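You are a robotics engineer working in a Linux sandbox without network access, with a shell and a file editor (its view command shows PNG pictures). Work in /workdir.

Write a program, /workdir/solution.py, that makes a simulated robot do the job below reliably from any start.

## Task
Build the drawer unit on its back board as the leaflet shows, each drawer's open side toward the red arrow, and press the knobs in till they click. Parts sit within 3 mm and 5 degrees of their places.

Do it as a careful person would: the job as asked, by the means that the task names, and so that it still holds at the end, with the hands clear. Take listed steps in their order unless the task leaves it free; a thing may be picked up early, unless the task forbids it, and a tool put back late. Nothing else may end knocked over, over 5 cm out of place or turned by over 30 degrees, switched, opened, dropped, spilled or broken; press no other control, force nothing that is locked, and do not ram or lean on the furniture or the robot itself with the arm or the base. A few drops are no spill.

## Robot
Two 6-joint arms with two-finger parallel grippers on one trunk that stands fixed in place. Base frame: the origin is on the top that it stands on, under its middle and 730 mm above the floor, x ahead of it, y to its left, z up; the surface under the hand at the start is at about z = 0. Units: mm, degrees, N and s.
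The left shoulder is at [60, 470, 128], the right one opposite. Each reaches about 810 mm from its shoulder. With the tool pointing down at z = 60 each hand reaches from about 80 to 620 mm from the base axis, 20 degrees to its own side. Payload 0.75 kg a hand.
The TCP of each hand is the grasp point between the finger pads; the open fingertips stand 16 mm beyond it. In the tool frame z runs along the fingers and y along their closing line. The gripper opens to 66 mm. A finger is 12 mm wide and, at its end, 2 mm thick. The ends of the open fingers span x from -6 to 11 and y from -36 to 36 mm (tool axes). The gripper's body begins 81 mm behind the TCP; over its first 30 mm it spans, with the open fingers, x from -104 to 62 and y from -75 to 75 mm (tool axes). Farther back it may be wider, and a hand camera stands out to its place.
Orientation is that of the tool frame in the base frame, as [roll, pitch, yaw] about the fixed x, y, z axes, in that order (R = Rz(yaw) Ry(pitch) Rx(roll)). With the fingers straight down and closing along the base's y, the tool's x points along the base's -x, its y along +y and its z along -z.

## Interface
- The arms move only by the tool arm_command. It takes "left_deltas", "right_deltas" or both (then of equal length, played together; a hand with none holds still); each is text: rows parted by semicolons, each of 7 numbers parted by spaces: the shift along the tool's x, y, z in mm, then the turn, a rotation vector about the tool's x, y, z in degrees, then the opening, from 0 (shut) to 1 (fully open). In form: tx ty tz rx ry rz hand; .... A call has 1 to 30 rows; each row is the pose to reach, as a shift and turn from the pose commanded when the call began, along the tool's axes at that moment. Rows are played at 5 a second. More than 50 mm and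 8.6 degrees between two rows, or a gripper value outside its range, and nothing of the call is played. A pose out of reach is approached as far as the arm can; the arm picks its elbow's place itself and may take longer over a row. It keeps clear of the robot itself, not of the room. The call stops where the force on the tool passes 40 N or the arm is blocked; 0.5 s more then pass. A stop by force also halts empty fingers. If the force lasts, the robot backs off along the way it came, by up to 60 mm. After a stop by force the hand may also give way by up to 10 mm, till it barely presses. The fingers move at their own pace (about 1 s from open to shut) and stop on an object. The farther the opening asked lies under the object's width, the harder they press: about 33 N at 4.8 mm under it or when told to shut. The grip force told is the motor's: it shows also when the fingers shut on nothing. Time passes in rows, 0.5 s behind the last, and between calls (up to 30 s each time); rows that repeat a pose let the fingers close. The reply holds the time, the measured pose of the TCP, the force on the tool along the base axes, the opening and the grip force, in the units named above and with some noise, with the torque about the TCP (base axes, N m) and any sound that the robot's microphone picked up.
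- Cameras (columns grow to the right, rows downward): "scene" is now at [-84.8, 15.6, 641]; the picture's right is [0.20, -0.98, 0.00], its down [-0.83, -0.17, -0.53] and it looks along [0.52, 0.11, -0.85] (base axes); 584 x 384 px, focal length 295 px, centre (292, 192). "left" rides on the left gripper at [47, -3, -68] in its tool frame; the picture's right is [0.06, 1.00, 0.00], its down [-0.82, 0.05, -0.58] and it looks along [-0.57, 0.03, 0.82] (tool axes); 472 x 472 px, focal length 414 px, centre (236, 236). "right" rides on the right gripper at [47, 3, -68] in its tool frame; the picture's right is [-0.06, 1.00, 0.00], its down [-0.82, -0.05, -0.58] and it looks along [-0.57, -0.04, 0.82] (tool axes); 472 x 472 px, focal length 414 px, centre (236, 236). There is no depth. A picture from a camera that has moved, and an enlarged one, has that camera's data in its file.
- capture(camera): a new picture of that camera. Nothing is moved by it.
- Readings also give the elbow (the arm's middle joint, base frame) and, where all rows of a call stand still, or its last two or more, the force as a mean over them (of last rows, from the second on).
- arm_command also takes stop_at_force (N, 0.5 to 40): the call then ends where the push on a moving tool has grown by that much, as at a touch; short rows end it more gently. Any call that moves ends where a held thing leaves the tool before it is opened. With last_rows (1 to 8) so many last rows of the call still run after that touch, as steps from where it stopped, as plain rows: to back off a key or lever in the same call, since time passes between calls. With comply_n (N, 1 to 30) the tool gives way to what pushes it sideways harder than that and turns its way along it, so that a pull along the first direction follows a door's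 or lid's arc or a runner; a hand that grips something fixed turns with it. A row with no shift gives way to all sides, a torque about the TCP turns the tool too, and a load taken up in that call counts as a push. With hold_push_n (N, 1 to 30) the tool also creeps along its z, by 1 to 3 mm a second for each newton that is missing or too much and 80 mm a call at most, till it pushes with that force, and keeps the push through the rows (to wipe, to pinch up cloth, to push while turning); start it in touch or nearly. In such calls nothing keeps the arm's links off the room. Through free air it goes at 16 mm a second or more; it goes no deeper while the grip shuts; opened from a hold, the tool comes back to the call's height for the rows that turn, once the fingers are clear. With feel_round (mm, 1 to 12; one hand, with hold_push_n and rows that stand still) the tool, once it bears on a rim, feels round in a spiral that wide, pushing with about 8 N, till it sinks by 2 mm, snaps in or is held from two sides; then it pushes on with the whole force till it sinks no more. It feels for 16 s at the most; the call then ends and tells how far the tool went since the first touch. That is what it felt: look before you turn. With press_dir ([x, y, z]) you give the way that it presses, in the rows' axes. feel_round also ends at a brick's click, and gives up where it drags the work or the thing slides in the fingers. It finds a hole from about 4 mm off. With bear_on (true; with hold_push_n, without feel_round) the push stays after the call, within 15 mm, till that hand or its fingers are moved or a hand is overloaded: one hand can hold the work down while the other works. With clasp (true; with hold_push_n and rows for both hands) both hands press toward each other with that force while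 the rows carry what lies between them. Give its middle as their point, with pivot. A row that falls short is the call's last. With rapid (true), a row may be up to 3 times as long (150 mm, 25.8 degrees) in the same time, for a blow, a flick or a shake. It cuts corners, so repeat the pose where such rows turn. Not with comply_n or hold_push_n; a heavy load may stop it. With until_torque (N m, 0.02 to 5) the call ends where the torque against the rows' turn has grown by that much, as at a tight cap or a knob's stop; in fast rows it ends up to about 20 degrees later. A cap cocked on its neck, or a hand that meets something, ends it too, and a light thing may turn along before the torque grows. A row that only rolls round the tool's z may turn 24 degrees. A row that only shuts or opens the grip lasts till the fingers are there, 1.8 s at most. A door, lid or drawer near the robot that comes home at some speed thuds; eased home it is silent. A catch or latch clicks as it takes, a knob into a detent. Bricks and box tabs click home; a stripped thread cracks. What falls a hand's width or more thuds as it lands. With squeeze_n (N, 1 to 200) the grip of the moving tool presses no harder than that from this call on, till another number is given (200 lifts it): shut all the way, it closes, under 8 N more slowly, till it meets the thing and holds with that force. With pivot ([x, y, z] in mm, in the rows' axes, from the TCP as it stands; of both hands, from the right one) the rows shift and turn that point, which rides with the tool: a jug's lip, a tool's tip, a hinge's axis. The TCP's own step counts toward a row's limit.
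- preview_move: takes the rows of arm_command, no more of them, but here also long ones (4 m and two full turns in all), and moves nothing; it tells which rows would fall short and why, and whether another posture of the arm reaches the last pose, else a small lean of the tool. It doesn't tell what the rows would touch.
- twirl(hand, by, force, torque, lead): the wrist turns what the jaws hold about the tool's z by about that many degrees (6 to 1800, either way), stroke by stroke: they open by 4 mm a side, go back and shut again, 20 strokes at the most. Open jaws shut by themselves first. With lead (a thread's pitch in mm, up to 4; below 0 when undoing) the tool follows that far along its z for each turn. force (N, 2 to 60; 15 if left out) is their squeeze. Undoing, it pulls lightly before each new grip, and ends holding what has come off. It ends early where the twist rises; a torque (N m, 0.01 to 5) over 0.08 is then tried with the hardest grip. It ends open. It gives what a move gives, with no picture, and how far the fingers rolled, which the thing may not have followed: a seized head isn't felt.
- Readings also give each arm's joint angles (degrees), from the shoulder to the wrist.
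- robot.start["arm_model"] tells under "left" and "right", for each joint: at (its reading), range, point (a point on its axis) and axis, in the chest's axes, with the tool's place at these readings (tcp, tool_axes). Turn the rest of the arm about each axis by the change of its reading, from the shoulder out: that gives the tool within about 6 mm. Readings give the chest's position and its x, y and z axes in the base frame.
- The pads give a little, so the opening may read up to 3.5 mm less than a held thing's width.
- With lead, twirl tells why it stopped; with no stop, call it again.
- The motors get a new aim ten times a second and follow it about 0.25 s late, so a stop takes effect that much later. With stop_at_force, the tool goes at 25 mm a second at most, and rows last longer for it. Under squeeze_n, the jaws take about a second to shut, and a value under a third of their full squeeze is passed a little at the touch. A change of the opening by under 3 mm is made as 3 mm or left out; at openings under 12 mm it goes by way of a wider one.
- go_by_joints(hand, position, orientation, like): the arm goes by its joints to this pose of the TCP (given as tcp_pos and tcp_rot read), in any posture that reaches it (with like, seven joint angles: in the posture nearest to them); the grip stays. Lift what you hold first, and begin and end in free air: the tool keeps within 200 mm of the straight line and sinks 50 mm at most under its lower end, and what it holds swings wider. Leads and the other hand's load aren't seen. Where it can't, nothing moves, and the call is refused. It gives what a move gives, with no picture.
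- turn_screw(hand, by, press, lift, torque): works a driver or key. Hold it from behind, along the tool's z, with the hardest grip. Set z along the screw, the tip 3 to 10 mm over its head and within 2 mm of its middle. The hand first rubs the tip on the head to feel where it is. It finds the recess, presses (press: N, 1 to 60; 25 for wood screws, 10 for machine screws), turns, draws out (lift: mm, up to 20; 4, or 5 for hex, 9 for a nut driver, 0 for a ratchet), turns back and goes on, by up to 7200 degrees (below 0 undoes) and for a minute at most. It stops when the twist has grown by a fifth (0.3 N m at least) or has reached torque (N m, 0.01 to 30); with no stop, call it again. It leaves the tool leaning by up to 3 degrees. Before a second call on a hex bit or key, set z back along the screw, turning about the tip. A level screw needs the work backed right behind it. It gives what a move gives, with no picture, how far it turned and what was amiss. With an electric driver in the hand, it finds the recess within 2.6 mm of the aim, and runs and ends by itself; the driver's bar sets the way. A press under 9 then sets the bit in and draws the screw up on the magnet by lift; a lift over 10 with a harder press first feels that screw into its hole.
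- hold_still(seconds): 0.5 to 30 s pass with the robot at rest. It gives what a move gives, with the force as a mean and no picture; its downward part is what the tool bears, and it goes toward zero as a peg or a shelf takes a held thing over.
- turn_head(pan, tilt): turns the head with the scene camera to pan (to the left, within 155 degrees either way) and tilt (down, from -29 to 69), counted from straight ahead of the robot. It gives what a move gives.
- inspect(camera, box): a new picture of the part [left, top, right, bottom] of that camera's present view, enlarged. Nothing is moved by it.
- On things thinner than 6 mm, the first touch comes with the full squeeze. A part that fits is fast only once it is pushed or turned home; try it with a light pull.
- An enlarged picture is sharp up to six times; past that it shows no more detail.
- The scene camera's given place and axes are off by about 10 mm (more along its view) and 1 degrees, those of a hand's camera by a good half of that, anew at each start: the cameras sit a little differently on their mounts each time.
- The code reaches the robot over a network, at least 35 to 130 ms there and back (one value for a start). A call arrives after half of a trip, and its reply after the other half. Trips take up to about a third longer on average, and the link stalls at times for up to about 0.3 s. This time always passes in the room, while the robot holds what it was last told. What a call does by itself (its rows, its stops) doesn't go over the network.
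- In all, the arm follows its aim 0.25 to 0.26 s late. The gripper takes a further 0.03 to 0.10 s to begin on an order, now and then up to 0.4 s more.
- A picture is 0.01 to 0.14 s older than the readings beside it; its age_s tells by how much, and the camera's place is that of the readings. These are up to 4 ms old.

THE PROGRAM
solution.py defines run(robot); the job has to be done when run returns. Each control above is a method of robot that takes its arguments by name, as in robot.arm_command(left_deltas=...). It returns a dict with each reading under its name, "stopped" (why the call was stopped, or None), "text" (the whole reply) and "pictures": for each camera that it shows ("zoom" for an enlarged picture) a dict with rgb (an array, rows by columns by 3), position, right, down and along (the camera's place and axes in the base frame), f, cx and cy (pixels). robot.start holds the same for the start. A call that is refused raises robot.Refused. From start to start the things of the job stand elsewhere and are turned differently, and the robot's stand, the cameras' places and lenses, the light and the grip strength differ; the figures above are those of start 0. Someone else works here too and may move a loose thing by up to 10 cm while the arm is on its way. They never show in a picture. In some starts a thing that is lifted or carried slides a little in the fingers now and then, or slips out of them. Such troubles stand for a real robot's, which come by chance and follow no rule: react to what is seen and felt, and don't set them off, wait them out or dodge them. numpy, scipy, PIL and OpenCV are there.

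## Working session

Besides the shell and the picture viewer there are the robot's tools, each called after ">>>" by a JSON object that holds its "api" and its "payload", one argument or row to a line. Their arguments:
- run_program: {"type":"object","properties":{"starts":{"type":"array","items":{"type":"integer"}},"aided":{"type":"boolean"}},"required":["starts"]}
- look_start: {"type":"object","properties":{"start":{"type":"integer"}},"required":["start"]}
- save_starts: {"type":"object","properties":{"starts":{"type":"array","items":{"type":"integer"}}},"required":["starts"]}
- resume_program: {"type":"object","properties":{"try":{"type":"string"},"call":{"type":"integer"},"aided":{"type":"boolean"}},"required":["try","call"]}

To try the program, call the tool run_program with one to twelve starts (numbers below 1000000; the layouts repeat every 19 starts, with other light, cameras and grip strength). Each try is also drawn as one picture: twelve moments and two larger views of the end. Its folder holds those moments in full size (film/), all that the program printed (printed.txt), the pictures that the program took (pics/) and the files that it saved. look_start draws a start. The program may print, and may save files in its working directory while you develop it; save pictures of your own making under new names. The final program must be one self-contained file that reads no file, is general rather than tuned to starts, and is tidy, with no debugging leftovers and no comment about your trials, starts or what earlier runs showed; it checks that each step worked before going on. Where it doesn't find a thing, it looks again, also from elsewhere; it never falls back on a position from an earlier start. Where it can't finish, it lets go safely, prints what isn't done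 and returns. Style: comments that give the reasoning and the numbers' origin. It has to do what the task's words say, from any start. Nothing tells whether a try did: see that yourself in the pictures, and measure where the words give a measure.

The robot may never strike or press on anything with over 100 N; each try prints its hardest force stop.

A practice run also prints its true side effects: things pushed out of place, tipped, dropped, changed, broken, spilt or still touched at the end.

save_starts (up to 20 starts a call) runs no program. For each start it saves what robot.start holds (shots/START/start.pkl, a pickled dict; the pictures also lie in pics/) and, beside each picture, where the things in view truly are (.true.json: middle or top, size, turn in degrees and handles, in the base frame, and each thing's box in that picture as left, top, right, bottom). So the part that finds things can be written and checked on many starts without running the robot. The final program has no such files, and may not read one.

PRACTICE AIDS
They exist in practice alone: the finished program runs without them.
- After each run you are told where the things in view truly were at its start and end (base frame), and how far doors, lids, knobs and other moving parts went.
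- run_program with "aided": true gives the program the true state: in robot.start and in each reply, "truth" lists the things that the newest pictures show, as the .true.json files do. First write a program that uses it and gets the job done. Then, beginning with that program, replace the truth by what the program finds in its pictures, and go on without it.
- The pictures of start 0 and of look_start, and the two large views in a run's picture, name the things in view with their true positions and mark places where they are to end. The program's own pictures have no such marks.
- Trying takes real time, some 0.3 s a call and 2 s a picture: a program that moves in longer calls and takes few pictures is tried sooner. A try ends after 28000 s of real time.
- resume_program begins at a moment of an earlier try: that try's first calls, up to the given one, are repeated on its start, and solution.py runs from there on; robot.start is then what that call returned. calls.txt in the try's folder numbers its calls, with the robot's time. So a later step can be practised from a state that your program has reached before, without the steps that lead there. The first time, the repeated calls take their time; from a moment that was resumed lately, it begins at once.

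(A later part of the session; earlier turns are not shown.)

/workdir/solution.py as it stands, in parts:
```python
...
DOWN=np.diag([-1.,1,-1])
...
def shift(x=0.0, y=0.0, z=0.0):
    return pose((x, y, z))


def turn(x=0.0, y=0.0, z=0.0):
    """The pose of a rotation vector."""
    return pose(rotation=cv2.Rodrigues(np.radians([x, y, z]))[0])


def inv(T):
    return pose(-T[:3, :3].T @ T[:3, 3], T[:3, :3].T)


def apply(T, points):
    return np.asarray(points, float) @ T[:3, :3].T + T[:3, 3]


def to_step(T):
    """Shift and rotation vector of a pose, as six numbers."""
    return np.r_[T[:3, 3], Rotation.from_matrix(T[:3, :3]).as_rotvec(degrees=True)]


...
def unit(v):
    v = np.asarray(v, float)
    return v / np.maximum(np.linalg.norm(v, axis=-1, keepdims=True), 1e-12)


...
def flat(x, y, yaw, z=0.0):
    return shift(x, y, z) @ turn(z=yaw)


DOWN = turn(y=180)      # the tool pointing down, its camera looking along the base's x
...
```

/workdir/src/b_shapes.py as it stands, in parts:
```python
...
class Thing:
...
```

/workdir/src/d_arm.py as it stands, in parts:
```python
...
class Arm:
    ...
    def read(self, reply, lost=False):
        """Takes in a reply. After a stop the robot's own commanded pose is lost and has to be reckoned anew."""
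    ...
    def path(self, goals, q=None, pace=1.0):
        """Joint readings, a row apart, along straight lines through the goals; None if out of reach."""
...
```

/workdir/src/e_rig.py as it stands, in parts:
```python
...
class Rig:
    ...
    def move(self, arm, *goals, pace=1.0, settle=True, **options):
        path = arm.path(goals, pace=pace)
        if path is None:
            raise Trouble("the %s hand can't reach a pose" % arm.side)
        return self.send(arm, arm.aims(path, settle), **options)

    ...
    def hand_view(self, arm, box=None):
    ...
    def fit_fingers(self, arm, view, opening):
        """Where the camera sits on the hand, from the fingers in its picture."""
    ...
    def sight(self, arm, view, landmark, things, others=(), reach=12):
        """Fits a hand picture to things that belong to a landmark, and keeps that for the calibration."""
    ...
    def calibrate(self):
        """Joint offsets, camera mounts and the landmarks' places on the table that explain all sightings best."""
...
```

```bash
cd /workdir && cat src/c_vision.py
```

```text
# ---------------------------------------------------------------- fitting shapes to pictures
class View:
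    """A picture and the pose of its camera (x to the right, y down, z along the view)."""

    def __init__(self, picture, T=None):
        self.rgb = np.ascontiguousarray(picture["rgb"][..., :3]).astype(np.float32)
        self.size = np.array(self.rgb.shape[1::-1])
        self.f, self.centre = picture["f"], np.array([picture["cx"], picture["cy"]])
        u, _, vt = np.linalg.svd(np.c_[picture["right"], picture["down"], picture["along"]])
        self.given = pose(picture["position"], u @ vt)
        self.T = self.given if T is None else T
        self.maps = {}

    def pixels(self, local):
        return local[..., :2] / np.maximum(local[..., 2:], 1.0) * self.f + self.centre

    def project(self, points):
        return self.pixels(apply(inv(self.T), points))

    def on_level(self, pixel, z):
        """The point at height z that a pixel shows."""
        ray = self.T[:3, :3] @ np.r_[(np.asarray(pixel) - self.centre) / self.f, 1]
        return self.T[:3, 3] + ray * (z - self.T[2, 3]) / ray[2]

    def shows(self, pixels, margin=0.0):
        return ((pixels > margin) & (pixels < self.size - margin)).all(-1)

    def colours(self, pixels):
        at = (np.atleast_2d(pixels).reshape(-1, np.shape(pixels)[-2] if np.ndim(pixels) > 1 else 1, 2) - 0.5)
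        at = at.astype(np.float32)
        found = cv2.remap(self.rgb, at[..., 0], at[..., 1], cv2.INTER_CUBIC, borderMode=cv2.BORDER_REPLICATE)
        return found.reshape(np.shape(pixels)[:-1] + (3,))

    def edge_maps(self, blur):
        """For 12 directions: near 1 on an edge across that direction, falling off within `blur` pixels."""
        if blur not in self.maps:
            smooth = cv2.GaussianBlur(self.rgb, (0, 0), 0.8)
            gx, gy = (cv2.Sobel(smooth, cv2.CV_32F, i, 1 - i) / 8 for i in (1, 0))
            xx, xy, yy = (gx * gx).sum(2), (gx * gy).sum(2), (gy * gy).sum(2)
            strength, angle = np.sqrt(xx + yy), 0.5 * np.arctan2(2 * xy, xx - yy)
            strength = np.clip((strength - 3) / 12, 0, 1)       # grain stays under 3 levels a pixel
            maps = [strength * np.cos(angle - k * np.pi / 12) ** 16 for k in range(12)]
            self.maps[blur] = np.array([cv2.GaussianBlur(m.astype(np.float32), (0, 0), blur) for m in maps])
        return self.maps[blur]


def hidden(points, eye, things):
    """Which of the points lie behind a box of the things, as seen from the eye."""
    behind = np.zeros(len(points), bool)
    for thing in things:
        local = inv(thing.T)
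        start = apply(local, points)
        step = apply(local, eye) - start
        step[abs(step) < 1e-9] = 1e-9
        for box in thing.shape.boxes:
            a, b = (box[0] - start) / step, (box[1] - start) / step
            enter, leave = np.minimum(a, b).max(1), np.maximum(a, b).min(1)
            behind |= (np.maximum(enter, 0) < np.minimum(leave, 1))
    return behind


def visible_edges(view, camera, shape, T, others=(), spacing=3.0):
    """Points and directions (in the shape's frame) of the edges that the camera sees of a shape at T."""
    relative = inv(camera) @ T
    eye = inv(relative)[:3, 3]
    point, along, first, second, rounding = np.split(shape.samples, [3, 6, 9, 12], axis=1)
    sight = unit(eye - point)
    facing = np.c_[(first * sight).sum(1), (second * sight).sum(1)]
    # A rounded edge shows where the line of sight grazes it, or, between two faces in view, at its middle.
    between = unit(first + second)
    grazing = unit(np.cross(along, sight))
    grazing *= np.sign((grazing * between).sum(1, keepdims=True))
    outline = facing.min(1, keepdims=True) < 0
    seen = point + rounding * (np.where(outline, grazing, between) - first - second)
    local = apply(relative, seen)
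    keep = (facing.max(1) > 0.04) & (local[:, 2] > 15) & view.shows(view.pixels(local), 4)
    keep &= np.linalg.norm(np.cross(along, sight), axis=1) > 0.15
    index = np.flatnonzero(keep)
    cells = np.floor(view.pixels(local[index]) / spacing).astype(int)
    index = index[np.unique(cells[:, 0] * 4096 + cells[:, 1], return_index=True)[1]]
    clear = apply(T, point[index] + 0.15 * between[index] + 0.3 * sight[index])
    index = index[~hidden(clear, camera[:3, 3], [Thing("", shape, T), *others])]
    return seen[index], along[index]


def image_normals(view, relative, points, along):
    pixels = view.pixels(apply(relative, points))
    tangent = unit(view.pixels(apply(relative, points + 0.1 * along)) - pixels)
    return pixels, np.c_[-tangent[:, 1], tangent[:, 0]]


def find_edges(view, pixels, normals, reach):
    """How far along each normal the nearest good edge lies, and its contrast (0 where there is none)."""
    steps = np.arange(-np.ceil(reach) - 2.5, np.ceil(reach) + 2.6, 0.5)
    line = pixels[:, None] + steps[:, None] * normals[:, None]
    sideways = np.c_[normals[:, 1], -normals[:, 0]][:, None]
    profile = sum(view.colours(line + k * sideways) for k in (-1.2, 0, 1.2)) / 3
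    slope = np.linalg.norm(gaussian_filter1d(profile, 1.4, axis=1, order=1), axis=2) * 2
    peak = np.zeros(slope.shape, bool)
    peak[:, 1:-1] = (slope[:, 1:-1] >= slope[:, :-2]) & (slope[:, 1:-1] > slope[:, 2:])
    merit = np.sqrt(slope) * peak * (abs(steps) <= reach) * np.exp(-0.5 * (steps / reach) ** 2)
    rows, best = np.arange(len(pixels)), np.clip(merit.argmax(1), 1, len(steps) - 2)
    before, top, after = (slope[rows, best + k] for k in (-1, 0, 1))
    offset = steps[best] + 0.25 * (before - after) / np.minimum(before - 2 * top + after, -1e-6)
    return offset, np.where((merit[rows, best] > 0) & (top > 6), top, 0.0)


class Fit:
    """Finds the numbers x that lay shapes on the edges in pictures.

    links: (view, shape, place, others), where place(x) gives the camera's and the shape's pose.
    spread: how far each number is expected to lie from 0.
    """

    def __init__(self, links, spread, reaches=(6, 4, 2.5, 1.5), start=None):
        self.links, self.spread = links, np.array(spread, float)
        self.x = np.zeros(len(spread)) if start is None else np.array(start, float)
        for reach in reaches:
            self.match(reach)
            for _ in range(3):
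                self.improve(max(0.35, reach / 4))
        self.match(reaches[-1])
        misses = np.split(self.misses(self.x), np.cumsum([len(m[0]) for m in self.matches])[:-1])
        self.hits = np.array([(abs(miss) < 0.8).sum() for miss in misses])
        self.share = self.hits.sum() / max(1, self.expected.sum())
        self.error = np.sqrt(np.diag(self.covariance))

    def match(self, reach):
        self.matches, self.expected = [], np.zeros(len(self.links), int)
        for k, (view, shape, place, others) in enumerate(self.links):
            camera, T = place(self.x)
            points, along = visible_edges(view, camera, shape, T, others)
            pixels, normals = image_normals(view, inv(camera) @ T, points, along)
            offset, contrast = find_edges(view, pixels, normals, reach) if len(points) else np.zeros((2, 0))
            good = contrast > 0
            self.expected[k] = len(points)
            self.matches.append((points[good], (pixels + offset[:, None] * normals)[good], normals[good],
                                 np.minimum(contrast[good] / 25, 1.0)))

    def misses(self, x):
        result = []
        for (view, _, place, _), (points, pixels, normals, _) in zip(self.links, self.matches):
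            camera, T = place(x)
            result.append(((view.pixels(apply(inv(camera) @ T, points)) - pixels) * normals).sum(1))
        return np.concatenate(result)

    def improve(self, tolerance):
        miss = self.misses(self.x)
        slopes = np.stack([(self.misses(self.x + 1e-3 * e) - miss) / 1e-3 for e in np.eye(len(self.x))], 1)
        # Neighbouring points share their errors, so each counts as if it were good to 1.2 pixels only.
        weight = np.concatenate([m[3] for m in self.matches]) / (1 + (miss / tolerance) ** 2) / 1.2 ** 2
        self.covariance = np.linalg.inv((slopes.T * weight) @ slopes + np.diag(self.spread ** -2))
        self.x = self.x - self.covariance @ ((slopes.T * weight) @ miss + self.x / self.spread ** 2)


def edge_scores(view, relatives, points, along, blur):
    """The mean edge strength under a shape's points, for each of many poses in the camera's frame."""
    maps, relatives = view.edge_maps(blur), np.asarray(relatives)
    local = points @ relatives[:, :3, :3].transpose(0, 2, 1) + relatives[:, None, :3, 3]
    pixels = view.pixels(local)
    tangent = view.pixels(local + along @ relatives[:, :3, :3].transpose(0, 2, 1)) - pixels
    direction = np.round(np.arctan2(tangent[..., 0], -tangent[..., 1]) * 12 / np.pi).astype(int) % 12
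    column, row = (np.clip(pixels[..., k].astype(int), 0, view.size[k] - 1) for k in (0, 1))
    return (maps[direction, row, column] * view.shows(pixels)).mean(1)


def aim_view(view, things, reach, others=(), rolls=(0,)):
    """Turns a camera's pose so that the things' edges fall on edges; returns that pose."""
    edges = [visible_edges(view, view.T, t.shape, t.T, [o for o in [*things, *others] if o is not t], 6)
             for t in things]
    points = np.concatenate([apply(t.T, e[0]) for t, e in zip(things, edges)])
    along = np.concatenate([e[1] @ t.T[:3, :3].T for t, e in zip(things, edges)])
    if len(points) < 10:
        return view.T
    steps = np.degrees(np.arange(-reach, reach + 1, 2.5) / view.f)
    turns = Rotation.from_rotvec([(a, b, c) for a in steps for b in steps for c in rolls], degrees=True)
    relatives = np.tile(np.eye(4), (len(turns), 1, 1))
    relatives[:, :3, :3] = turns.as_matrix()
    relatives = relatives @ inv(view.T)
    scores = np.concatenate([edge_scores(view, part, points, along, 2.0)
                             for part in np.array_split(relatives, 1 + len(relatives) // 500)])
    return inv(relatives[scores.argmax()])


def blobs(mask, least):
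    """Middle, area and mask of each patch of a mask."""
    count, labels, stats, middles = cv2.connectedComponentsWithStats(mask.astype(np.uint8))
    return [(middles[i] + 0.5, stats[i, 4], labels == i) for i in range(1, count) if stats[i, 4] >= least]
```

```bash
cd /workdir && cat src/d_arm.py src/e_rig.py
```

```text
# ---------------------------------------------------------------- one arm
JOINTS = [0, 1, 3, 4, 5, 6]         # of the seven readings, the third never moves
# The joints' servo, measured by comparing commands with readings: degrees of give for each N m,
# degrees of sag for each N m of the arm's own weight, and the degrees by which friction holds a joint back.
GIVE = np.array([0.3, 0.46, 0.28, 1.1, 0.7, 4.0])
SAG = np.array([0.0, -0.14, -0.105, -1.0, -0.5, 0.0])
FRICTION = np.array([0.2, 0.68, 0.55, 0.22, 0.3, 0.38])
FULL_OPENING = 66.0
TIP = 16.0                          # the fingertips beyond the TCP


def finger_shape(opening):
    """The fingers' outlines as the hand's camera sees them, in the tool's frame (triangulated in its pictures)."""
    shape, to_camera = Shape(), unit([1, 0, -1])
    for s in (1, -1):
        def at(x, y, z):
            return [x, s * (y + opening / 2), z]
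        shape.edge(at(10, 0, TIP), at(-1.1, -0.1, 15.8), to_camera, to_camera, spacing=0.5)
        shape.edge(at(-1.1, -0.1, 15.8), at(-17.45, 4.5, -30), to_camera, to_camera, spacing=1)
        shape.edge(at(8.9, 1.44, TIP), at(15.76, 18.03, -20), to_camera, to_camera, spacing=0.6)
    return shape


def hand_shape(opening):
    """Boxes round the fingers, which widen toward their roots, and round the gripper's body."""
    shape = Shape()
    for s in (1, -1):
        for z in np.arange(TIP, -60, -6.0):
            back = TIP - z + 6
            shape.box([-1.5 - 0.36 * back, s * (opening / 2 + 0.09 * (back - 6)), z],
                      [10 + 0.2 * back, s * (opening / 2 + min(2 + 0.46 * back, 23)), z - 6])
    return shape.box([-25, -78, -62], [25, 78, -112]).box([-104, -35, -81], [25, 35, -190])


class Arm:
    """Knows where a hand truly is, and what to command to bring it somewhere."""

    def __init__(self, side, start):
        model, chest = start["arm_model"][side], np.array(start["chest position"])
        self.side = side
        self.zero, self.limits = np.array(model["at"])[JOINTS], np.array(model["range"])[JOINTS]
        self.points, self.axes = np.array(model["point"])[JOINTS] + chest, unit(np.array(model["axis"])[JOINTS])
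        self.home = pose(model["tcp"] + chest, Rotation.from_matrix(np.array(model["tool_axes"]).T).as_matrix())
        self.shoulder = self.points[1]
        self.offsets = np.zeros(6)          # true joint angles less their readings
        self.command, self.aim_opening, self.held = None, FULL_OPENING, None
        self.read(start, lost=True)
        self.given_mount = inv(self.reading) @ View(start["pictures"][side]).given
        self.mount = self.given_mount       # the camera in the tool's frame

    def chain(self, q):
        """The tool's pose, and a point and the axis of each joint."""
        R, p, points, axes = np.eye(3), np.zeros(3), [], []
        for point, axis, angle in zip(self.points, self.axes, np.radians(q - self.zero)):
            points.append(R @ point + p)
            axes.append(R @ axis)
            R = R @ cv2.Rodrigues(axis * angle)[0]
            p = points[-1] - R @ point
        return pose(p, R) @ self.home, np.array(points), np.array(axes)

    def toward(self, q, goal):
        """How the tool moves with the joints (base axes), and how far it is from a goal."""
        T, points, axes = self.chain(q)
        twist = np.degrees(cv2.Rodrigues(goal[:3, :3] @ T[:3, :3].T)[0].ravel())
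        return np.r_[np.radians(np.cross(axes, T[:3, 3] - points)).T, axes.T], np.r_[goal[:3, 3] - T[:3, 3], twist]

    def solve(self, goal, q, margin=4.0):
        """The joint readings near q at which the tool is truly at the goal, or None."""
        q = q + self.offsets
        for _ in range(25):
            slopes, miss = self.toward(q, goal)
            if abs(miss).max() < 0.003:
                q = q - self.offsets
                inside = (q > self.limits[:, 0] + margin).all() and (q < self.limits[:, 1] - margin).all()
                return q if inside else None
            step = np.linalg.solve(slopes.T @ slopes + 1e-5 * np.eye(6), slopes.T @ miss)
            q = q + step * min(1.0, 25 / abs(step).max())
        return None

    def sag(self, q):
        """What to add to a command so that the arm comes to rest at q under its own weight."""
        T, p, axes = self.chain(q)
        middles = [p[1] + 0.7 * (p[2] - p[1]), (p[2] + p[3]) / 2, (p[3] + p[4]) / 2, p[4], apply(T, [-10, 0, -115])]
        weights = np.array([7.7, 3.1, 4.0, 1.1, 5.9])       # N, as usual for an arm of this size
        moments = [axes[j] @ sum(np.cross(m - p[j], [0, 0, -w]) for m, w in zip(middles[max(j - 1, 0):],
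                                                                              weights[max(j - 1, 0):]))
                   for j in range(6)]
        return SAG * np.array(moments) / 1000

    def read(self, reply, lost=False):
        """Takes in a reply. After a stop the robot's own commanded pose is lost and has to be reckoned anew."""
        key = self.side + "_"
        self.reading = pose(reply[key + "tcp_pos"], Rotation.from_euler("xyz", reply[key + "tcp_rot"], True).as_matrix())
        self.force, self.opening = np.array(reply[key + "contact_force"]), reply[key + "grip_width"]
        # The joints are told to 0.1 degrees only; the tool's position, told to 0.1 mm, refines them.
        q = np.array(reply[key + "joint angles"])[JOINTS]
        slopes, miss = self.toward(q, self.reading)
        self.q = q + np.linalg.solve(slopes.T @ slopes + np.eye(6), slopes.T @ miss)
        # The force told is what the motors strain against, so it shows how far the command lies ahead.
        _, points, axes = self.chain(self.q)
        strain = (axes * (np.cross(points[4] - points, self.force) / 1000 + reply[key + "torque"])).sum(1)
        guess = self.chain(self.q + self.sag(self.q) - GIVE * strain)[0]
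        if lost:
            self.command = guess
        else:
            self.command = self.command @ from_step(0.06 * to_step(inv(self.command) @ guess))

    def tool_at(self, q):
        return self.chain(q + self.offsets)[0]

    @property
    def tool(self):
        return self.tool_at(self.q)

    def path(self, goals, q=None, pace=1.0):
        """Joint readings, a row apart, along straight lines through the goals; None if out of reach."""
        q = self.q if q is None else q
        here, path = self.tool_at(q), []
        for goal in goals:
            shifting = goal[:3, 3] - here[:3, 3]
            turning = to_step(inv(here) @ goal)[3:]
            # Well inside the 50 mm and 8.6 degrees that a row may take, to leave room for easing in and out.
            count = int(np.ceil(max(np.linalg.norm(shifting) / 36, np.linalg.norm(turning) / 6.2, 0.1) / pace))
            for k in range(1, count + 1):
                part = k / count - 0.2 * np.sin(2 * np.pi * k / count) / (2 * np.pi)
                last, q = q, self.solve(shift(*(part * shifting)) @ here @ turn(*(part * turning)), q)
                if q is None or abs(q - last).max() > 20:
                    return None
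                path.append(q)
            here = goal
        return path

    def aims(self, path, settle=True):
        """Joint commands for a path: each joint is led by its friction, then left without strain so as not to creep."""
        aims, lead = [], np.zeros(6)
        for before, q in zip([self.q] + path, path):
            lead = np.clip(lead + (q - before) / 0.06, -1, 1)
            aims.append(q + self.sag(q) + FRICTION * lead)
        return aims + [aims[-1], path[-1] + self.sag(path[-1])] if settle else aims

    def rows(self, aims):
        """The text of rows for joint commands; the last of them becomes the commanded pose."""
        poses = [self.chain(aim)[0] for aim in aims]
        steps = [to_step(inv(self.command) @ T) for T in poses]
        self.command = poses[-1]
        return ";".join(" ".join("%.3f" % v for v in [*step, self.aim_opening / FULL_OPENING]) for step in steps)


# ---------------------------------------------------------------- the robot as a whole
class Trouble(Exception):
    """A step did not work."""


class Rig:
    """Both arms and the cameras, with the calibration that ties them to the things on the table."""

    def __init__(self, robot):
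        self.robot = robot
        self.left, self.right = self.arms = [Arm(side, robot.start) for side in ("left", "right")]
        self.scene = View(robot.start["pictures"]["scene"])
        self.sightings, self.finger_fits = [], {}

    def send(self, arm, aims, **options):
        """Plays joint commands; returns whether they were played to the end."""
        for first in range(0, len(aims), 30):
            rows = {arm.side + "_deltas": arm.rows(aims[first:first + 30])}
            reply = self.robot.arm_command(**rows, **options)
            cut = bool(reply["stopped"]) or "out of reach" in reply["text"]
            for each in self.arms:
                each.read(reply, lost=each is arm and (cut or "hold_push_n" in options))
            if cut:
                return False
        return True

    def move(self, arm, *goals, pace=1.0, settle=True, **options):
        path = arm.path(goals, pace=pace)
        if path is None:
            raise Trouble("the %s hand can't reach a pose" % arm.side)
        return self.send(arm, arm.aims(path, settle), **options)

    def grip(self, arm, opening, **options):
        arm.aim_opening = opening
        here = arm.solve(arm.tool, arm.q, margin=-5)
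        self.send(arm, [here + arm.sag(here)] * 6, **options)

    def hand_view(self, arm, box=None):
        reply = self.robot.capture(camera=arm.side) if box is None else self.robot.inspect(camera=arm.side, box=box)
        view = View(reply["pictures"][arm.side if box is None else "zoom"])
        # The picture tells the camera's pose by the readings at that moment, more finely than a move's reply.
        slopes, miss = arm.toward(arm.q, view.given @ inv(arm.given_mount))
        view.q = arm.q = arm.q + np.linalg.solve(slopes.T @ slopes + 1e-4 * np.eye(6), slopes.T @ miss)
        view.T = arm.tool @ arm.mount
        return view

    def scene_view(self, points):
        """An enlarged scene picture that holds the points."""
        pixels = self.scene.project(points)
        low, high = np.clip([pixels.min(0) - 3, pixels.max(0) + 3], 0, self.scene.size)
        reply = self.robot.inspect(camera="scene", box=[int(v) for v in (*low, *high)])
        return View(reply["pictures"]["zoom"], self.scene.T)

    def fit_fingers(self, arm, view, opening):
        """Where the camera sits on the hand, from the fingers in its picture."""
        fingers = Thing("fingers", finger_shape(opening), np.eye(4))
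        points, along = visible_edges(view, arm.given_mount, fingers.shape, fingers.T)
        steps = np.arange(-12, 12.1, 1.5)
        trials = [arm.given_mount @ shift(x, y, z) for x in np.arange(-12, 12.1, 0.75)
                  for y in np.arange(-12, 12.1, 0.75) for z in steps]
        scores = edge_scores(view, np.linalg.inv(trials), points[::3], along[::3], 2.0)
        best = trials[scores.argmax()]
        fit = Fit([(view, fingers.shape, lambda x: (best @ from_step(x), fingers.T), ())], [5, 5, 5, 0.8, 0.8, 0.8])
        if fit.share > 0.6:
            self.finger_fits.setdefault(arm.side, []).append((best @ from_step(fit.x), fit.covariance))
        return fit

    def sight(self, arm, view, landmark, things, others=(), reach=12):
        """Fits a hand picture to things that belong to a landmark, and keeps that for the calibration."""
        others = [*others, Thing("hand", hand_shape(arm.opening), view.T @ inv(arm.mount))]
        start = aim_view(view, things, reach, others, rolls=np.arange(-(reach // 12), reach // 12 + 1) * 1.5)
        links = [(view, t.shape, lambda x, t=t: (start @ from_step(x), t.T), [o for o in [*things, *others] if o is not t])
                 for t in things]
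        fit = Fit(links, [10, 10, 10, 3, 3, 3], (10, 7, 4, 2.5, 1.5))
        if fit.share > 0.6 and fit.hits.sum() > 120:
            view.T = start @ from_step(fit.x)
            self.sightings.append((arm, view.q, landmark, inv(landmark.T) @ view.T, fit.covariance))
        return fit

    def calibrate(self):
        """Joint offsets, camera mounts and the landmarks' places on the table that explain all sightings best."""
        marks = list({id(s[2]): s[2] for s in self.sightings}.values())
        places = [mark.T for mark in marks]
        slack = np.diag([0.5, 0.5, 0.5, 0.1, 0.1, 0.1]) ** 2        # what play in the joints leaves unexplained
        whiten = [np.linalg.inv(np.linalg.cholesky(s[4] + slack)) for s in self.sightings]
        # The interface tells of 2 to 6 degrees at the hand, and of 5 mm and half a degree for a mount.
        spread = np.array([0.6, 0.6, 1.0, 1.5, 1.5, 3.0, 5, 5, 5, 0.6, 0.6, 0.6])

        def misses(x):
            parts = [x[:24] / np.tile(spread, 2), x[24:] / 100]
            for k, arm in enumerate(self.arms):
                arm.offsets, arm.mount = x[12 * k:12 * k + 6], arm.given_mount @ from_step(x[12 * k + 6:12 * k + 12])
                for mount, covariance in self.finger_fits.get(arm.side, []):
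                    parts.append(np.linalg.solve(np.linalg.cholesky(covariance + slack / 9), to_step(inv(mount) @ arm.mount)))
            for k, mark in enumerate(marks):
                mark.T = places[k] @ flat(*x[24 + 3 * k:27 + 3 * k])
            for (arm, q, mark, camera, _), weight in zip(self.sightings, whiten):
                parts.append(weight @ to_step(inv(mark.T @ camera) @ arm.tool_at(q) @ arm.mount))
            return np.concatenate(parts)

        start = np.concatenate([np.r_[arm.offsets, to_step(inv(arm.given_mount) @ arm.mount)] for arm in self.arms])
        result = least_squares(misses, np.r_[start, np.zeros(3 * len(marks))], loss="soft_l1", f_scale=2, max_nfev=12)
        return misses(result.x)
```

```bash
cd /workdir && cat dv.py devlib.py mont.py rp.sh t4.py
```

```text
# offline helpers
import glob,pickle,json,sys,time
for f in sorted(glob.glob('/workdir/src/[a-y]_*.py')): exec(compile(open(f).read(),f,'exec'))
np.set_printoptions(suppress=True,linewidth=170,precision=2)
def loadpic(f):
    f=f[:-4] if f.endswith('.png') else f
    j=json.load(open(f+'.json')); j['rgb']=cv2.imread(f+'.png')[:,:,::-1].copy(); return j
def overlay(view,items,scale=2,others=(),cam=None):
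    im=cv2.resize(view.rgb.astype(np.uint8),None,fx=scale,fy=scale,interpolation=cv2.INTER_CUBIC)
    cam=view.T if cam is None else cam
    for k,t in enumerate(items):
        p,a=visible_edges(view,cam,t.shape,t.T,[o for o in [*items,*others] if o is not t],2)
        for u in view.pixels(apply(inv(cam)@t.T,p))*scale:
            cv2.circle(im,(int((u[0]-.5)*16),int((u[1]-.5)*16)),10,[(255,0,0),(0,255,255),(0,80,255),(255,0,255)][k%4],-1,cv2.LINE_AA,4)
    return im
def sheet(ims,cols,path='/workdir/tmp/a.png'):
    h=max(i.shape[0] for i in ims);w=max(i.shape[1] for i in ims); M=np.zeros((h*((len(ims)+cols-1)//cols),w*cols,3),np.uint8)
    for k,i in enumerate(ims): M[(k//cols)*h:(k//cols)*h+i.shape[0],(k%cols)*w:(k%cols)*w+i.shape[1]]=i
    cv2.imwrite(path,M[:,:,::-1])
import numpy as np, pickle
from scipy.spatial.transform import Rotation as Rot
def rpy(a): return Rot.from_euler('xyz',a,degrees=True).as_matrix()
def Rz(a): return Rot.from_euler('z',a,degrees=True).as_matrix()
def Ry(a): return Rot.from_euler('y',a,degrees=True).as_matrix()
def Rx(a): return Rot.from_euler('x',a,degrees=True).as_matrix()
DOWN=np.diag([-1.,1,-1])
class Dev:
    def __init__(s,robot):
        s.robot=robot; s.r=robot.start; s.log=[]; s.g={'left':1,'right':1}
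        s.log.append(('start',{k:v for k,v in robot.start.items()}))
    def pose(s,h): return np.array(s.r[h+'_tcp_pos']),rpy(s.r[h+'_tcp_rot'])
    def cmd(s,**k):
        s.r=s.robot.arm_command(**k); s.log.append(('cmd',k,s.r)); return s.r
    def rel(s,h,d,rv=(0,0,0),g=None,step=30,rstep=7,hold=0,**k):
        if g is not None: s.g[h]=g
        d=np.array(d,float); rv=np.array(rv,float)
        n=int(max(1,np.ceil(np.linalg.norm(d)/step),np.ceil(np.linalg.norm(rv)/rstep)))
        rows=[list(d*(i+1)/n)+list(rv*(i+1)/n)+[s.g[h]] for i in range(n)]
        rows+=[rows[-1]]*hold
        return s.cmd(**{h+'_deltas':';'.join(' '.join('%.3f'%v for v in r) for r in rows)},**k)
    def go(s,h,p,R=None,**k):
        p0,R0=s.pose(h)
        if R is None: R=R0
        return s.rel(h,R0.T@(np.array(p)-p0),np.degrees(Rot.from_matrix(R0.T@R).as_rotvec()),**k)
    def cap(s,c,box=None,tag=''):
        r=s.robot.capture(camera=c) if box is None else s.robot.inspect(camera=c,box=box)
        p=list(r['pictures'].values())[0]
        s.log.append(('pic',c,tag,p,s.r,r.get('truth'))); return p
    def save(s,name='log.pkl'): pickle.dump(s.log,open(name,'wb'))
import sys
from PIL import Image, ImageDraw
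out=sys.argv[1]; cols=int(sys.argv[2]); fs=sys.argv[3:]
sc=1.0
if fs[0].startswith('x') and fs[0][1].isdigit(): sc=float(fs[0][1:]); fs=fs[1:]
ims=[Image.open(f).convert('RGB') for f in fs]
ims=[i.resize((int(i.width*sc),int(i.height*sc)),Image.LANCZOS) if sc!=1 else i for i in ims]
w=max(i.width for i in ims);h=max(i.height for i in ims)
rows=(len(ims)+cols-1)//cols
M=Image.new('RGB',(w*cols,h*rows))
for k,i in enumerate(ims):
    ImageDraw.Draw(i).text((2,2),fs[k].split('/')[-1],fill=(255,255,0))
    M.paste(i,((k%cols)*w,(k//cols)*h))
M.save(out)
#!/bin/bash
# list non-start pictures of a run
ls $1/pics/*.png | grep -v /000_
exec(open('dv.py').read())
class R: pass
ims=[]
for s in range(19):
    r=R(); r.start=pickle.load(open(f'shots/{s}/start.pkl','rb')); rig=Rig(r)
    for arm in rig.arms:
        t0=time.time(); V=View(r.start['pictures'][arm.side]); f=rig.fit_fingers(arm,V,66)
        M=rig.finger_fits[arm.side][-1][0] if f.share>.6 else arm.given_mount
        print(s,arm.side,round(f.share,2),f.hits,to_step(inv(arm.given_mount)@M),f.error if s<2 else '',arm.given_mount[:3,3],round(time.time()-t0,1))
        if f.share<.7: ims.append(overlay(V,[Thing('f',finger_shape(66),np.eye(4))],1,cam=M))
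if ims: sheet(ims[:8],4)
```

View /workdir/start0/pics/000_scene.png

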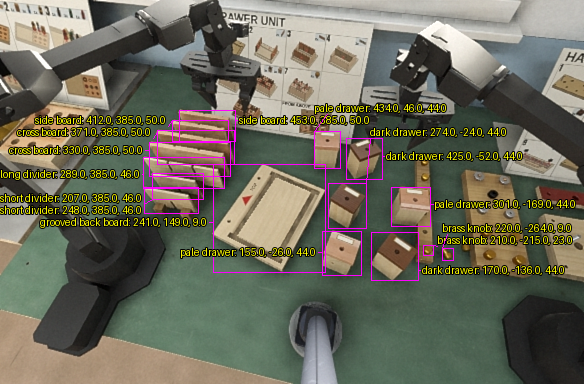

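```bash
cd /workdir && ls runs runs/003* runs/003*/pics runs/004*/pics shots/0 shots/0/pics; cat shots/0/pics/*scene.true.json | head -c 5000
```

```text
runs:
002_start0
003_start0
004_start0
005_start0
006_start0
007_start1

runs/003_start0:
calls.txt
film
film.png
log.pkl
pics
printed.txt
solution.py

runs/003_start0/pics:
000_left.json
000_left.png
000_right.json
000_right.png
000_scene.json
000_scene.png
004_zoom.json
004_zoom.png
005_zoom.json
005_zoom.png
006_zoom.json
006_zoom.png
007_zoom.json
007_zoom.png
008_zoom.json
008_zoom.png
009_zoom.json
009_zoom.png
011_left.json
011_left.png
014_left.json
014_left.png
017_left.json
017_left.png
020_left.json
020_left.png
022_left.json
022_left.png
024_left.json
024_left.png
026_left.json
026_left.png
029_right.json
029_right.png
031_right.json
031_right.png
036_right.json
036_right.png

runs/004_start0/pics:
000_left.json
000_left.png
000_right.json
000_right.png
000_scene.json
000_scene.png
005_left.json
005_left.png
006_zoom.json
006_zoom.png
009_left.json
009_left.png
010_zoom.json
010_zoom.png
014_left.json
014_left.png
015_zoom.json
015_zoom.png
018_left.json
018_left.png
019_zoom.json
019_zoom.png
023_left.json
023_left.png
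024_zoom.json
024_zoom.png
027_left.json
027_left.png
031_left.json
031_left.png
032_zoom.json
032_zoom.png
037_left.json
037_left.png
038_zoom.json
038_zoom.png
041_left.json
041_left.png
042_zoom.json
042_zoom.png

shots/0:
pics
start.pkl

shots/0/pics:
000_left.json
000_left.png
000_left.true.json
000_right.json
000_right.png
000_right.true.json
000_scene.json
000_scene.png
000_scene.true.json
{"time_s": 0.0, "things": [{"name": "grooved back board", "centre": [241.0, 149.0, 9.0], "size": [230.0, 185.0, 18.0], "yaw": -15.0, "tilt": 0, "foot_top_z": [0.0, 18.0], "box": [213, 164, 325, 272]}, {"name": "short divider", "centre": [207.0, 385.0, 46.0], "size": [109.0, 6.0, 75.0], "yaw": -90.0, "tilt": 0, "foot_top_z": [8.0, 83.0], "box": [144, 187, 198, 213]}, {"name": "short divider", "centre": [248.0, 385.0, 46.0], "size": [109.0, 6.0, 75.0], "yaw": -90.0, "tilt": 0, "foot_top_z": [8.0, 83.0], "box": [152, 173, 203, 199]}, {"name": "long divider", "centre": [289.0, 385.0, 46.0], "size": [193.0, 6.0, 75.0], "yaw": -90.0, "tilt": 0, "foot_top_z": [8.0, 83.0], "box": [143, 157, 224, 188]}, {"name": "cross board", "centre": [330.0, 385.0, 50.0], "size": [193.0, 12.0, 83.0], "yaw": -90.0, "tilt": 0, "foot_top_z": [8.0, 91.0], "box": [149, 142, 230, 176]}, {"name": "cross board", "centre": [371.0, 385.0, 50.0], "size": [193.0, 12.0, 83.0], "yaw": -90.0, "tilt": 0, "foot_top_z": [8.0, 91.0], "box": [157, 130, 234, 164]}, {"name": "side board", "centre": [412.0, 385.0, 50.0], "size": [142.0, 12.0, 83.0], "yaw": -90.0, "tilt": 0, "foot_top_z": [8.0, 91.0], "box": [172, 120, 228, 141]}, {"name": "side board", "centre": [453.0, 385.0, 50.0], "size": [142.0, 12.0, 83.0], "yaw": -90.0, "tilt": 0, "foot_top_z": [8.0, 91.0], "box": [179, 110, 235, 141]}, {"name": "pale drawer", "centre":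 [155.0, -26.0, 44.0], "size": [61.0, 51.0, 88.0], "yaw": -102.0, "tilt": 0, "foot_top_z": [0.0, 89.0], "box": [322, 231, 361, 275]}, {"name": "dark drawer", "centre": [170.0, -136.0, 44.0], "size": [61.0, 51.0, 88.0], "yaw": -119.0, "tilt": 0, "foot_top_z": [0.0, 89.0], "box": [371, 232, 418, 280]}, {"name": "pale drawer", "centre": [301.0, -169.0, 44.0], "size": [61.0, 51.0, 88.0], "yaw": -86.0, "tilt": 0, "foot_top_z": [0.0, 89.0], "box": [391, 187, 430, 226]}, {"name": "dark drawer", "centre": [274.0, -24.0, 44.0], "size": [61.0, 51.0, 88.0], "yaw": -114.0, "tilt": 0, "foot_top_z": [0.0, 89.0], "box": [328, 183, 366, 228]}, {"name": "pale drawer", "centre": [434.0, 46.0, 44.0], "size": [61.0, 51.0, 88.0], "yaw": -83.0, "tilt": 0, "foot_top_z": [0.0, 89.0], "box": [314, 131, 340, 168]}, {"name": "dark drawer", "centre": [425.0, -52.0, 44.0], "size": [61.0, 51.0, 88.0], "yaw": -55.0, "tilt": 0, "foot_top_z": [0.0, 89.0], "box": [346, 138, 382, 179]}, {"name": "brass knob", "centre": [210.0, -215.0, 23.0], "size": [18.0, 18.0, 26.0], "yaw": 90.0, "tilt": 0, "foot_top_z": [10.0, 36.0], "box": [423, 245, 433, 255]}, {"name": "brass knob", "centre": [220.0, -264.0, 9.0], "size": [18.0, 18.0, 26.0], "yaw": 30.0, "tilt": 90, "foot_top_z": [0.0, 18.0], "box": [442, 248, 453, 260]}]}
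```

```bash
cd /workdir && python3 mont.py tmp/m1.png 3 runs/003_start0/pics/00[4-9]_zoom.png && python3 mont.py tmp/m2.png 4 x0.8 runs/004_start0/pics/0[0-4][0-9]_left.png && python3 mont.py tmp/m3.png 4 x0.8 runs/003_start0/pics/0[1-4][0-9]_{left,right}.png 2>/dev/null; ls tmp
```

```text
a.png
b.png
cal0.pkl
m0.png
m1.png
m12.png
m18.png
m2.png
m3.png
m6.png
srv.pkl
srv_left.pkl
srv_right.pkl
summ.txt
```

View /workdir/tmp/m1.png

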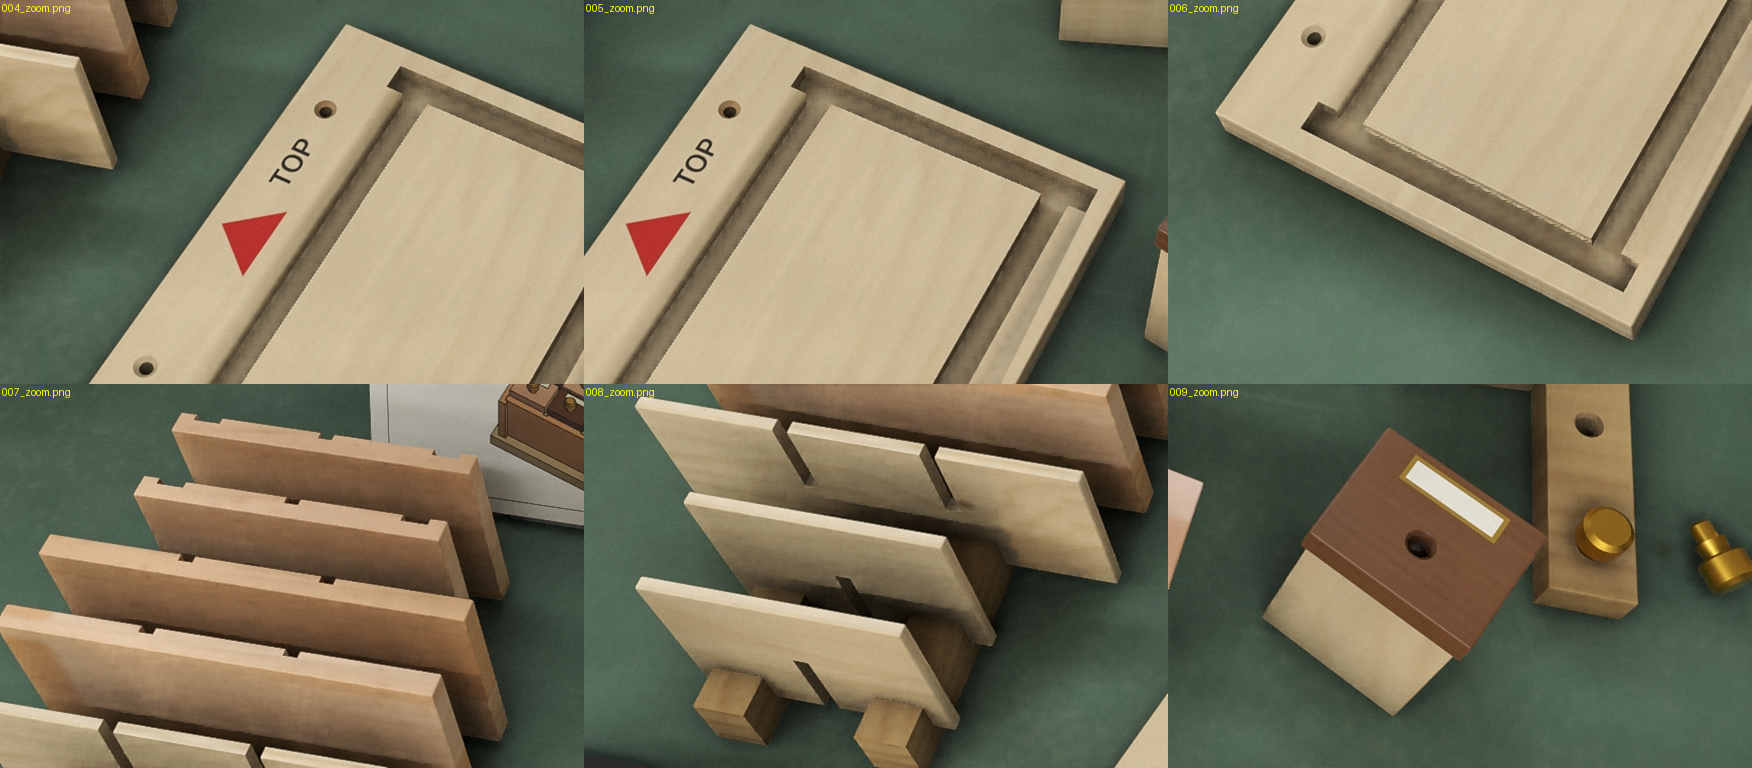

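View /workdir/tmp/m2.png

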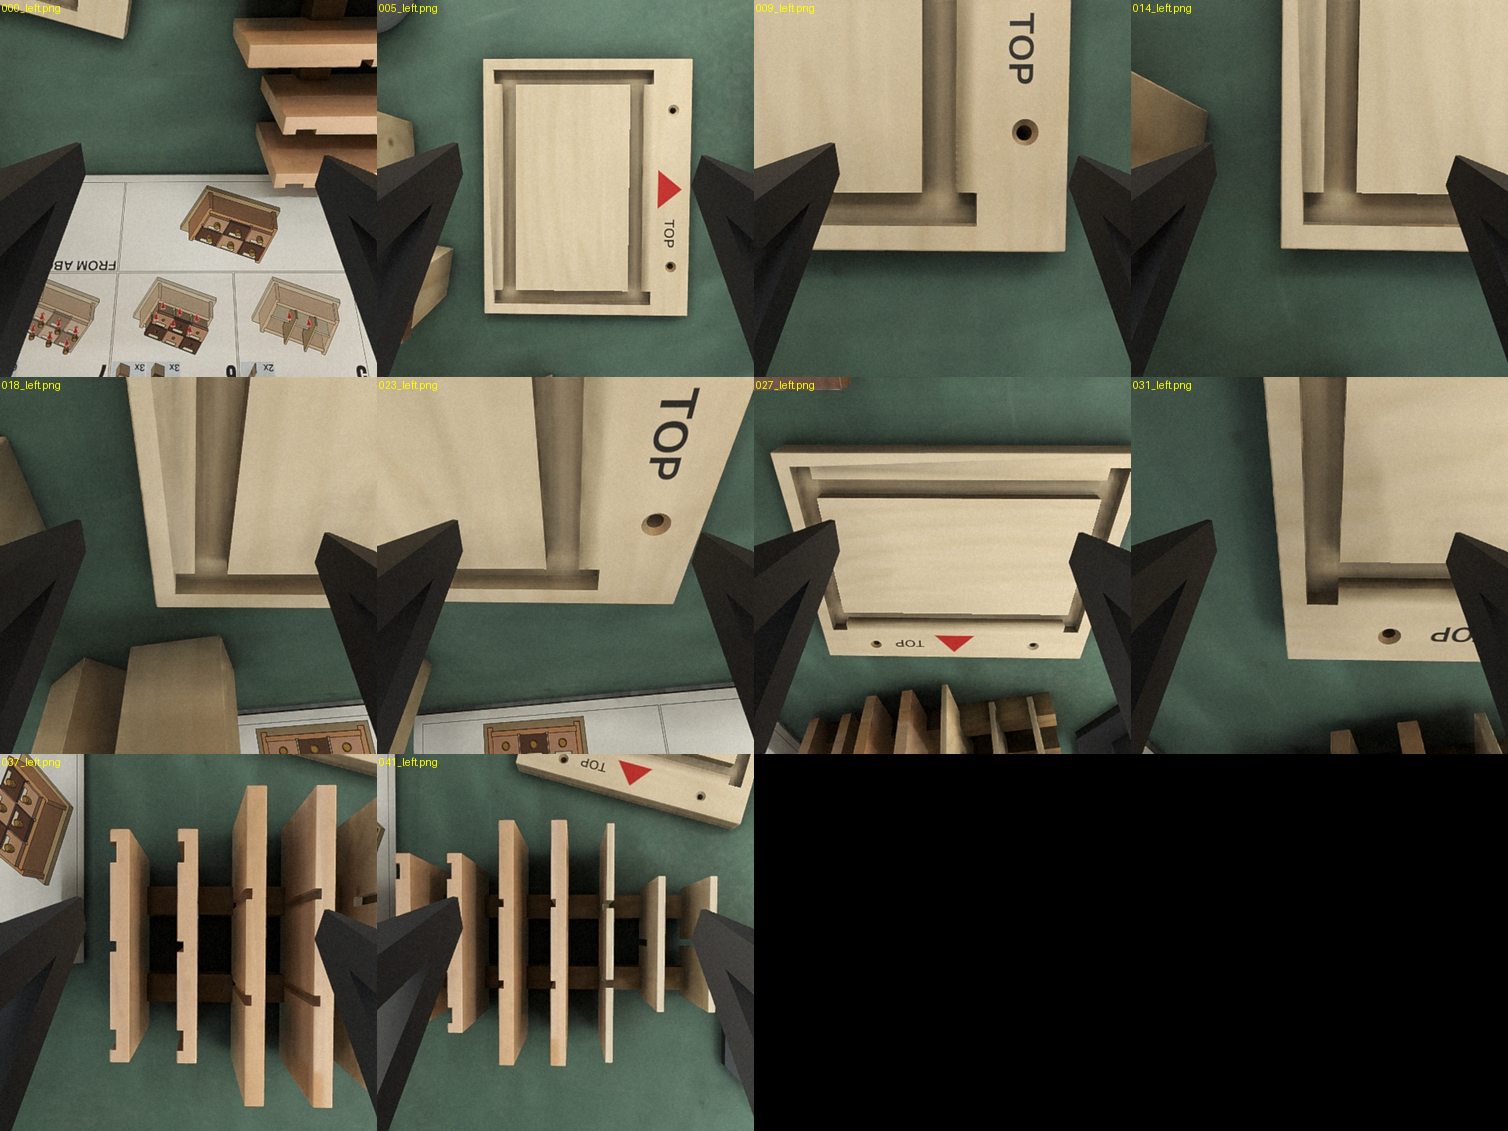

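```bash
cd /workdir && cat > build.sh <<'EOF'
#!/bin/bash
# build.sh [exp.py]: with an argument, a development build
cd /workdir
if [ -n "$1" ]; then cat src/[a-y]_*.py devrec.py "$1" > solution.py; else cat src/[a-z]_*.py > solution.py; fi
python3 -m py_compile solution.py && wc -l solution.py
EOF
chmod +x build.sh
cat > devrec.py <<'EOF'


# ---- development only
import pickle, time, os, traceback
np.set_printoptions(suppress=True, linewidth=170, precision=2)
class Rec:
    def __init__(s, robot):
        s.r = robot; s.start = robot.start; s.Refused = robot.Refused; s.log = []; s.n = 0; s.t = robot.start.get('t', 0); s.truth = robot.start.get('truth')
    def __getattr__(s, name):
        f = getattr(s.__dict__['r'], name)
        def g(**k):
            s.n += 1
            r = f(**k); s.t = r.get('t', s.t)
            if r.get('truth'): s.truth = r['truth']
            s.log.append((s.n, name, k, {a: b for a, b in r.items() if a != 'pictures'}))
            return r
        return g
    def save(s): pickle.dump(s.log, open('calls.pkl', 'wb'))
def truth_things(robot):
    t = robot.truth
    if isinstance(t, dict): t = t.get('things', t.get('scene'))
    return t
EOF
cat > exp.py <<'EOF'
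def run(robot):
    robot=Rec(robot); t0=time.time()
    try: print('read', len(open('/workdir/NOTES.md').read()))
    except Exception as e: print('noread', e)
    print(os.getcwd(), time.strftime('%H:%M:%S'), os.cpu_count())
    try: go(robot)
    except Exception: traceback.print_exc(); print(traceback.format_exc())
    robot.save(); print('real',time.time()-t0,'sim',robot.t)
def go(robot):
    rig=Rig(robot); L=rig.left
    th=truth_things(robot); b=[t for t in th if 'back' in t['name']][0]
    board=Thing('back',BACK_BOARD,flat(*b['centre'][:2],b['yaw'],18)@shift(y=-12.5)); true=board.T.copy()
    mid=apply(board.T,[0,12,0])
    first=True
    for yaw,tilt,z in [(-50,0,170),(10,0,170),(-110,0,170),(-50,35,190)]:
        R=turn(z=yaw)@DOWN@turn(y=tilt)
        cam=R@L.mount; d=cam[:3,:3]@unit([0,-0.12,1]); h=z+69-18
        p=mid+d*h/d[2]-cam[:3,3]
        goal=shift(*p)@R
        if L.path([goal]) is None: print('unreachable',p); continue
        ok=rig.move(L,goal)
        print('move',ok,p,to_step(inv(goal)@L.tool),L.force)
        v=rig.hand_view(L)
        if first:
            L.given_mount=L.mount=inv(L.reading)@v.given; v.q=L.q=L.q; print(L.given_mount[:3,3]); first=False
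        ff=rig.fit_fingers(L,v,66)
        f=rig.sight(L,v,board,[board],reach=48 if not rig.sightings else 24)
        print('  fingers',round(ff.share,2),to_step(inv(L.given_mount)@rig.finger_fits['left'][-1][0]) if ff.share>.6 else '','board',round(f.share,2),f.hits,f.x)
        r=rig.calibrate(); print('  off',L.offsets,to_step(inv(L.given_mount)@L.mount),to_step(inv(true)@board.T),np.abs(r).max().round(1))
    # fine motion test
    base=board.T@shift(0,0,110)@DOWN
    if L.path([base]) is None: base=base@turn(z=180)
    rig.move(L,base); print('base',to_step(inv(base)@L.tool))
    for d in [(0,0,0),(1,0,0),(1,1,0),(0,1,0),(0,0,0),(0.3,0,0),(0.6,0,0),(0.6,0.3,0),(0.6,-0.3,0),(0,0,20),(0,0,0)]:
        g=base@shift(*d); rig.move(L,g); print(d,to_step(inv(g)@L.tool),L.force)
    v=rig.hand_view(L); T0=v.T.copy(); f=rig.sight(L,v,board,[board]); print(f.share,to_step(inv(T0@inv(L.mount))@v.T@inv(L.mount)))
EOF
./build.sh exp.py
```

```text
689 solution.py
```

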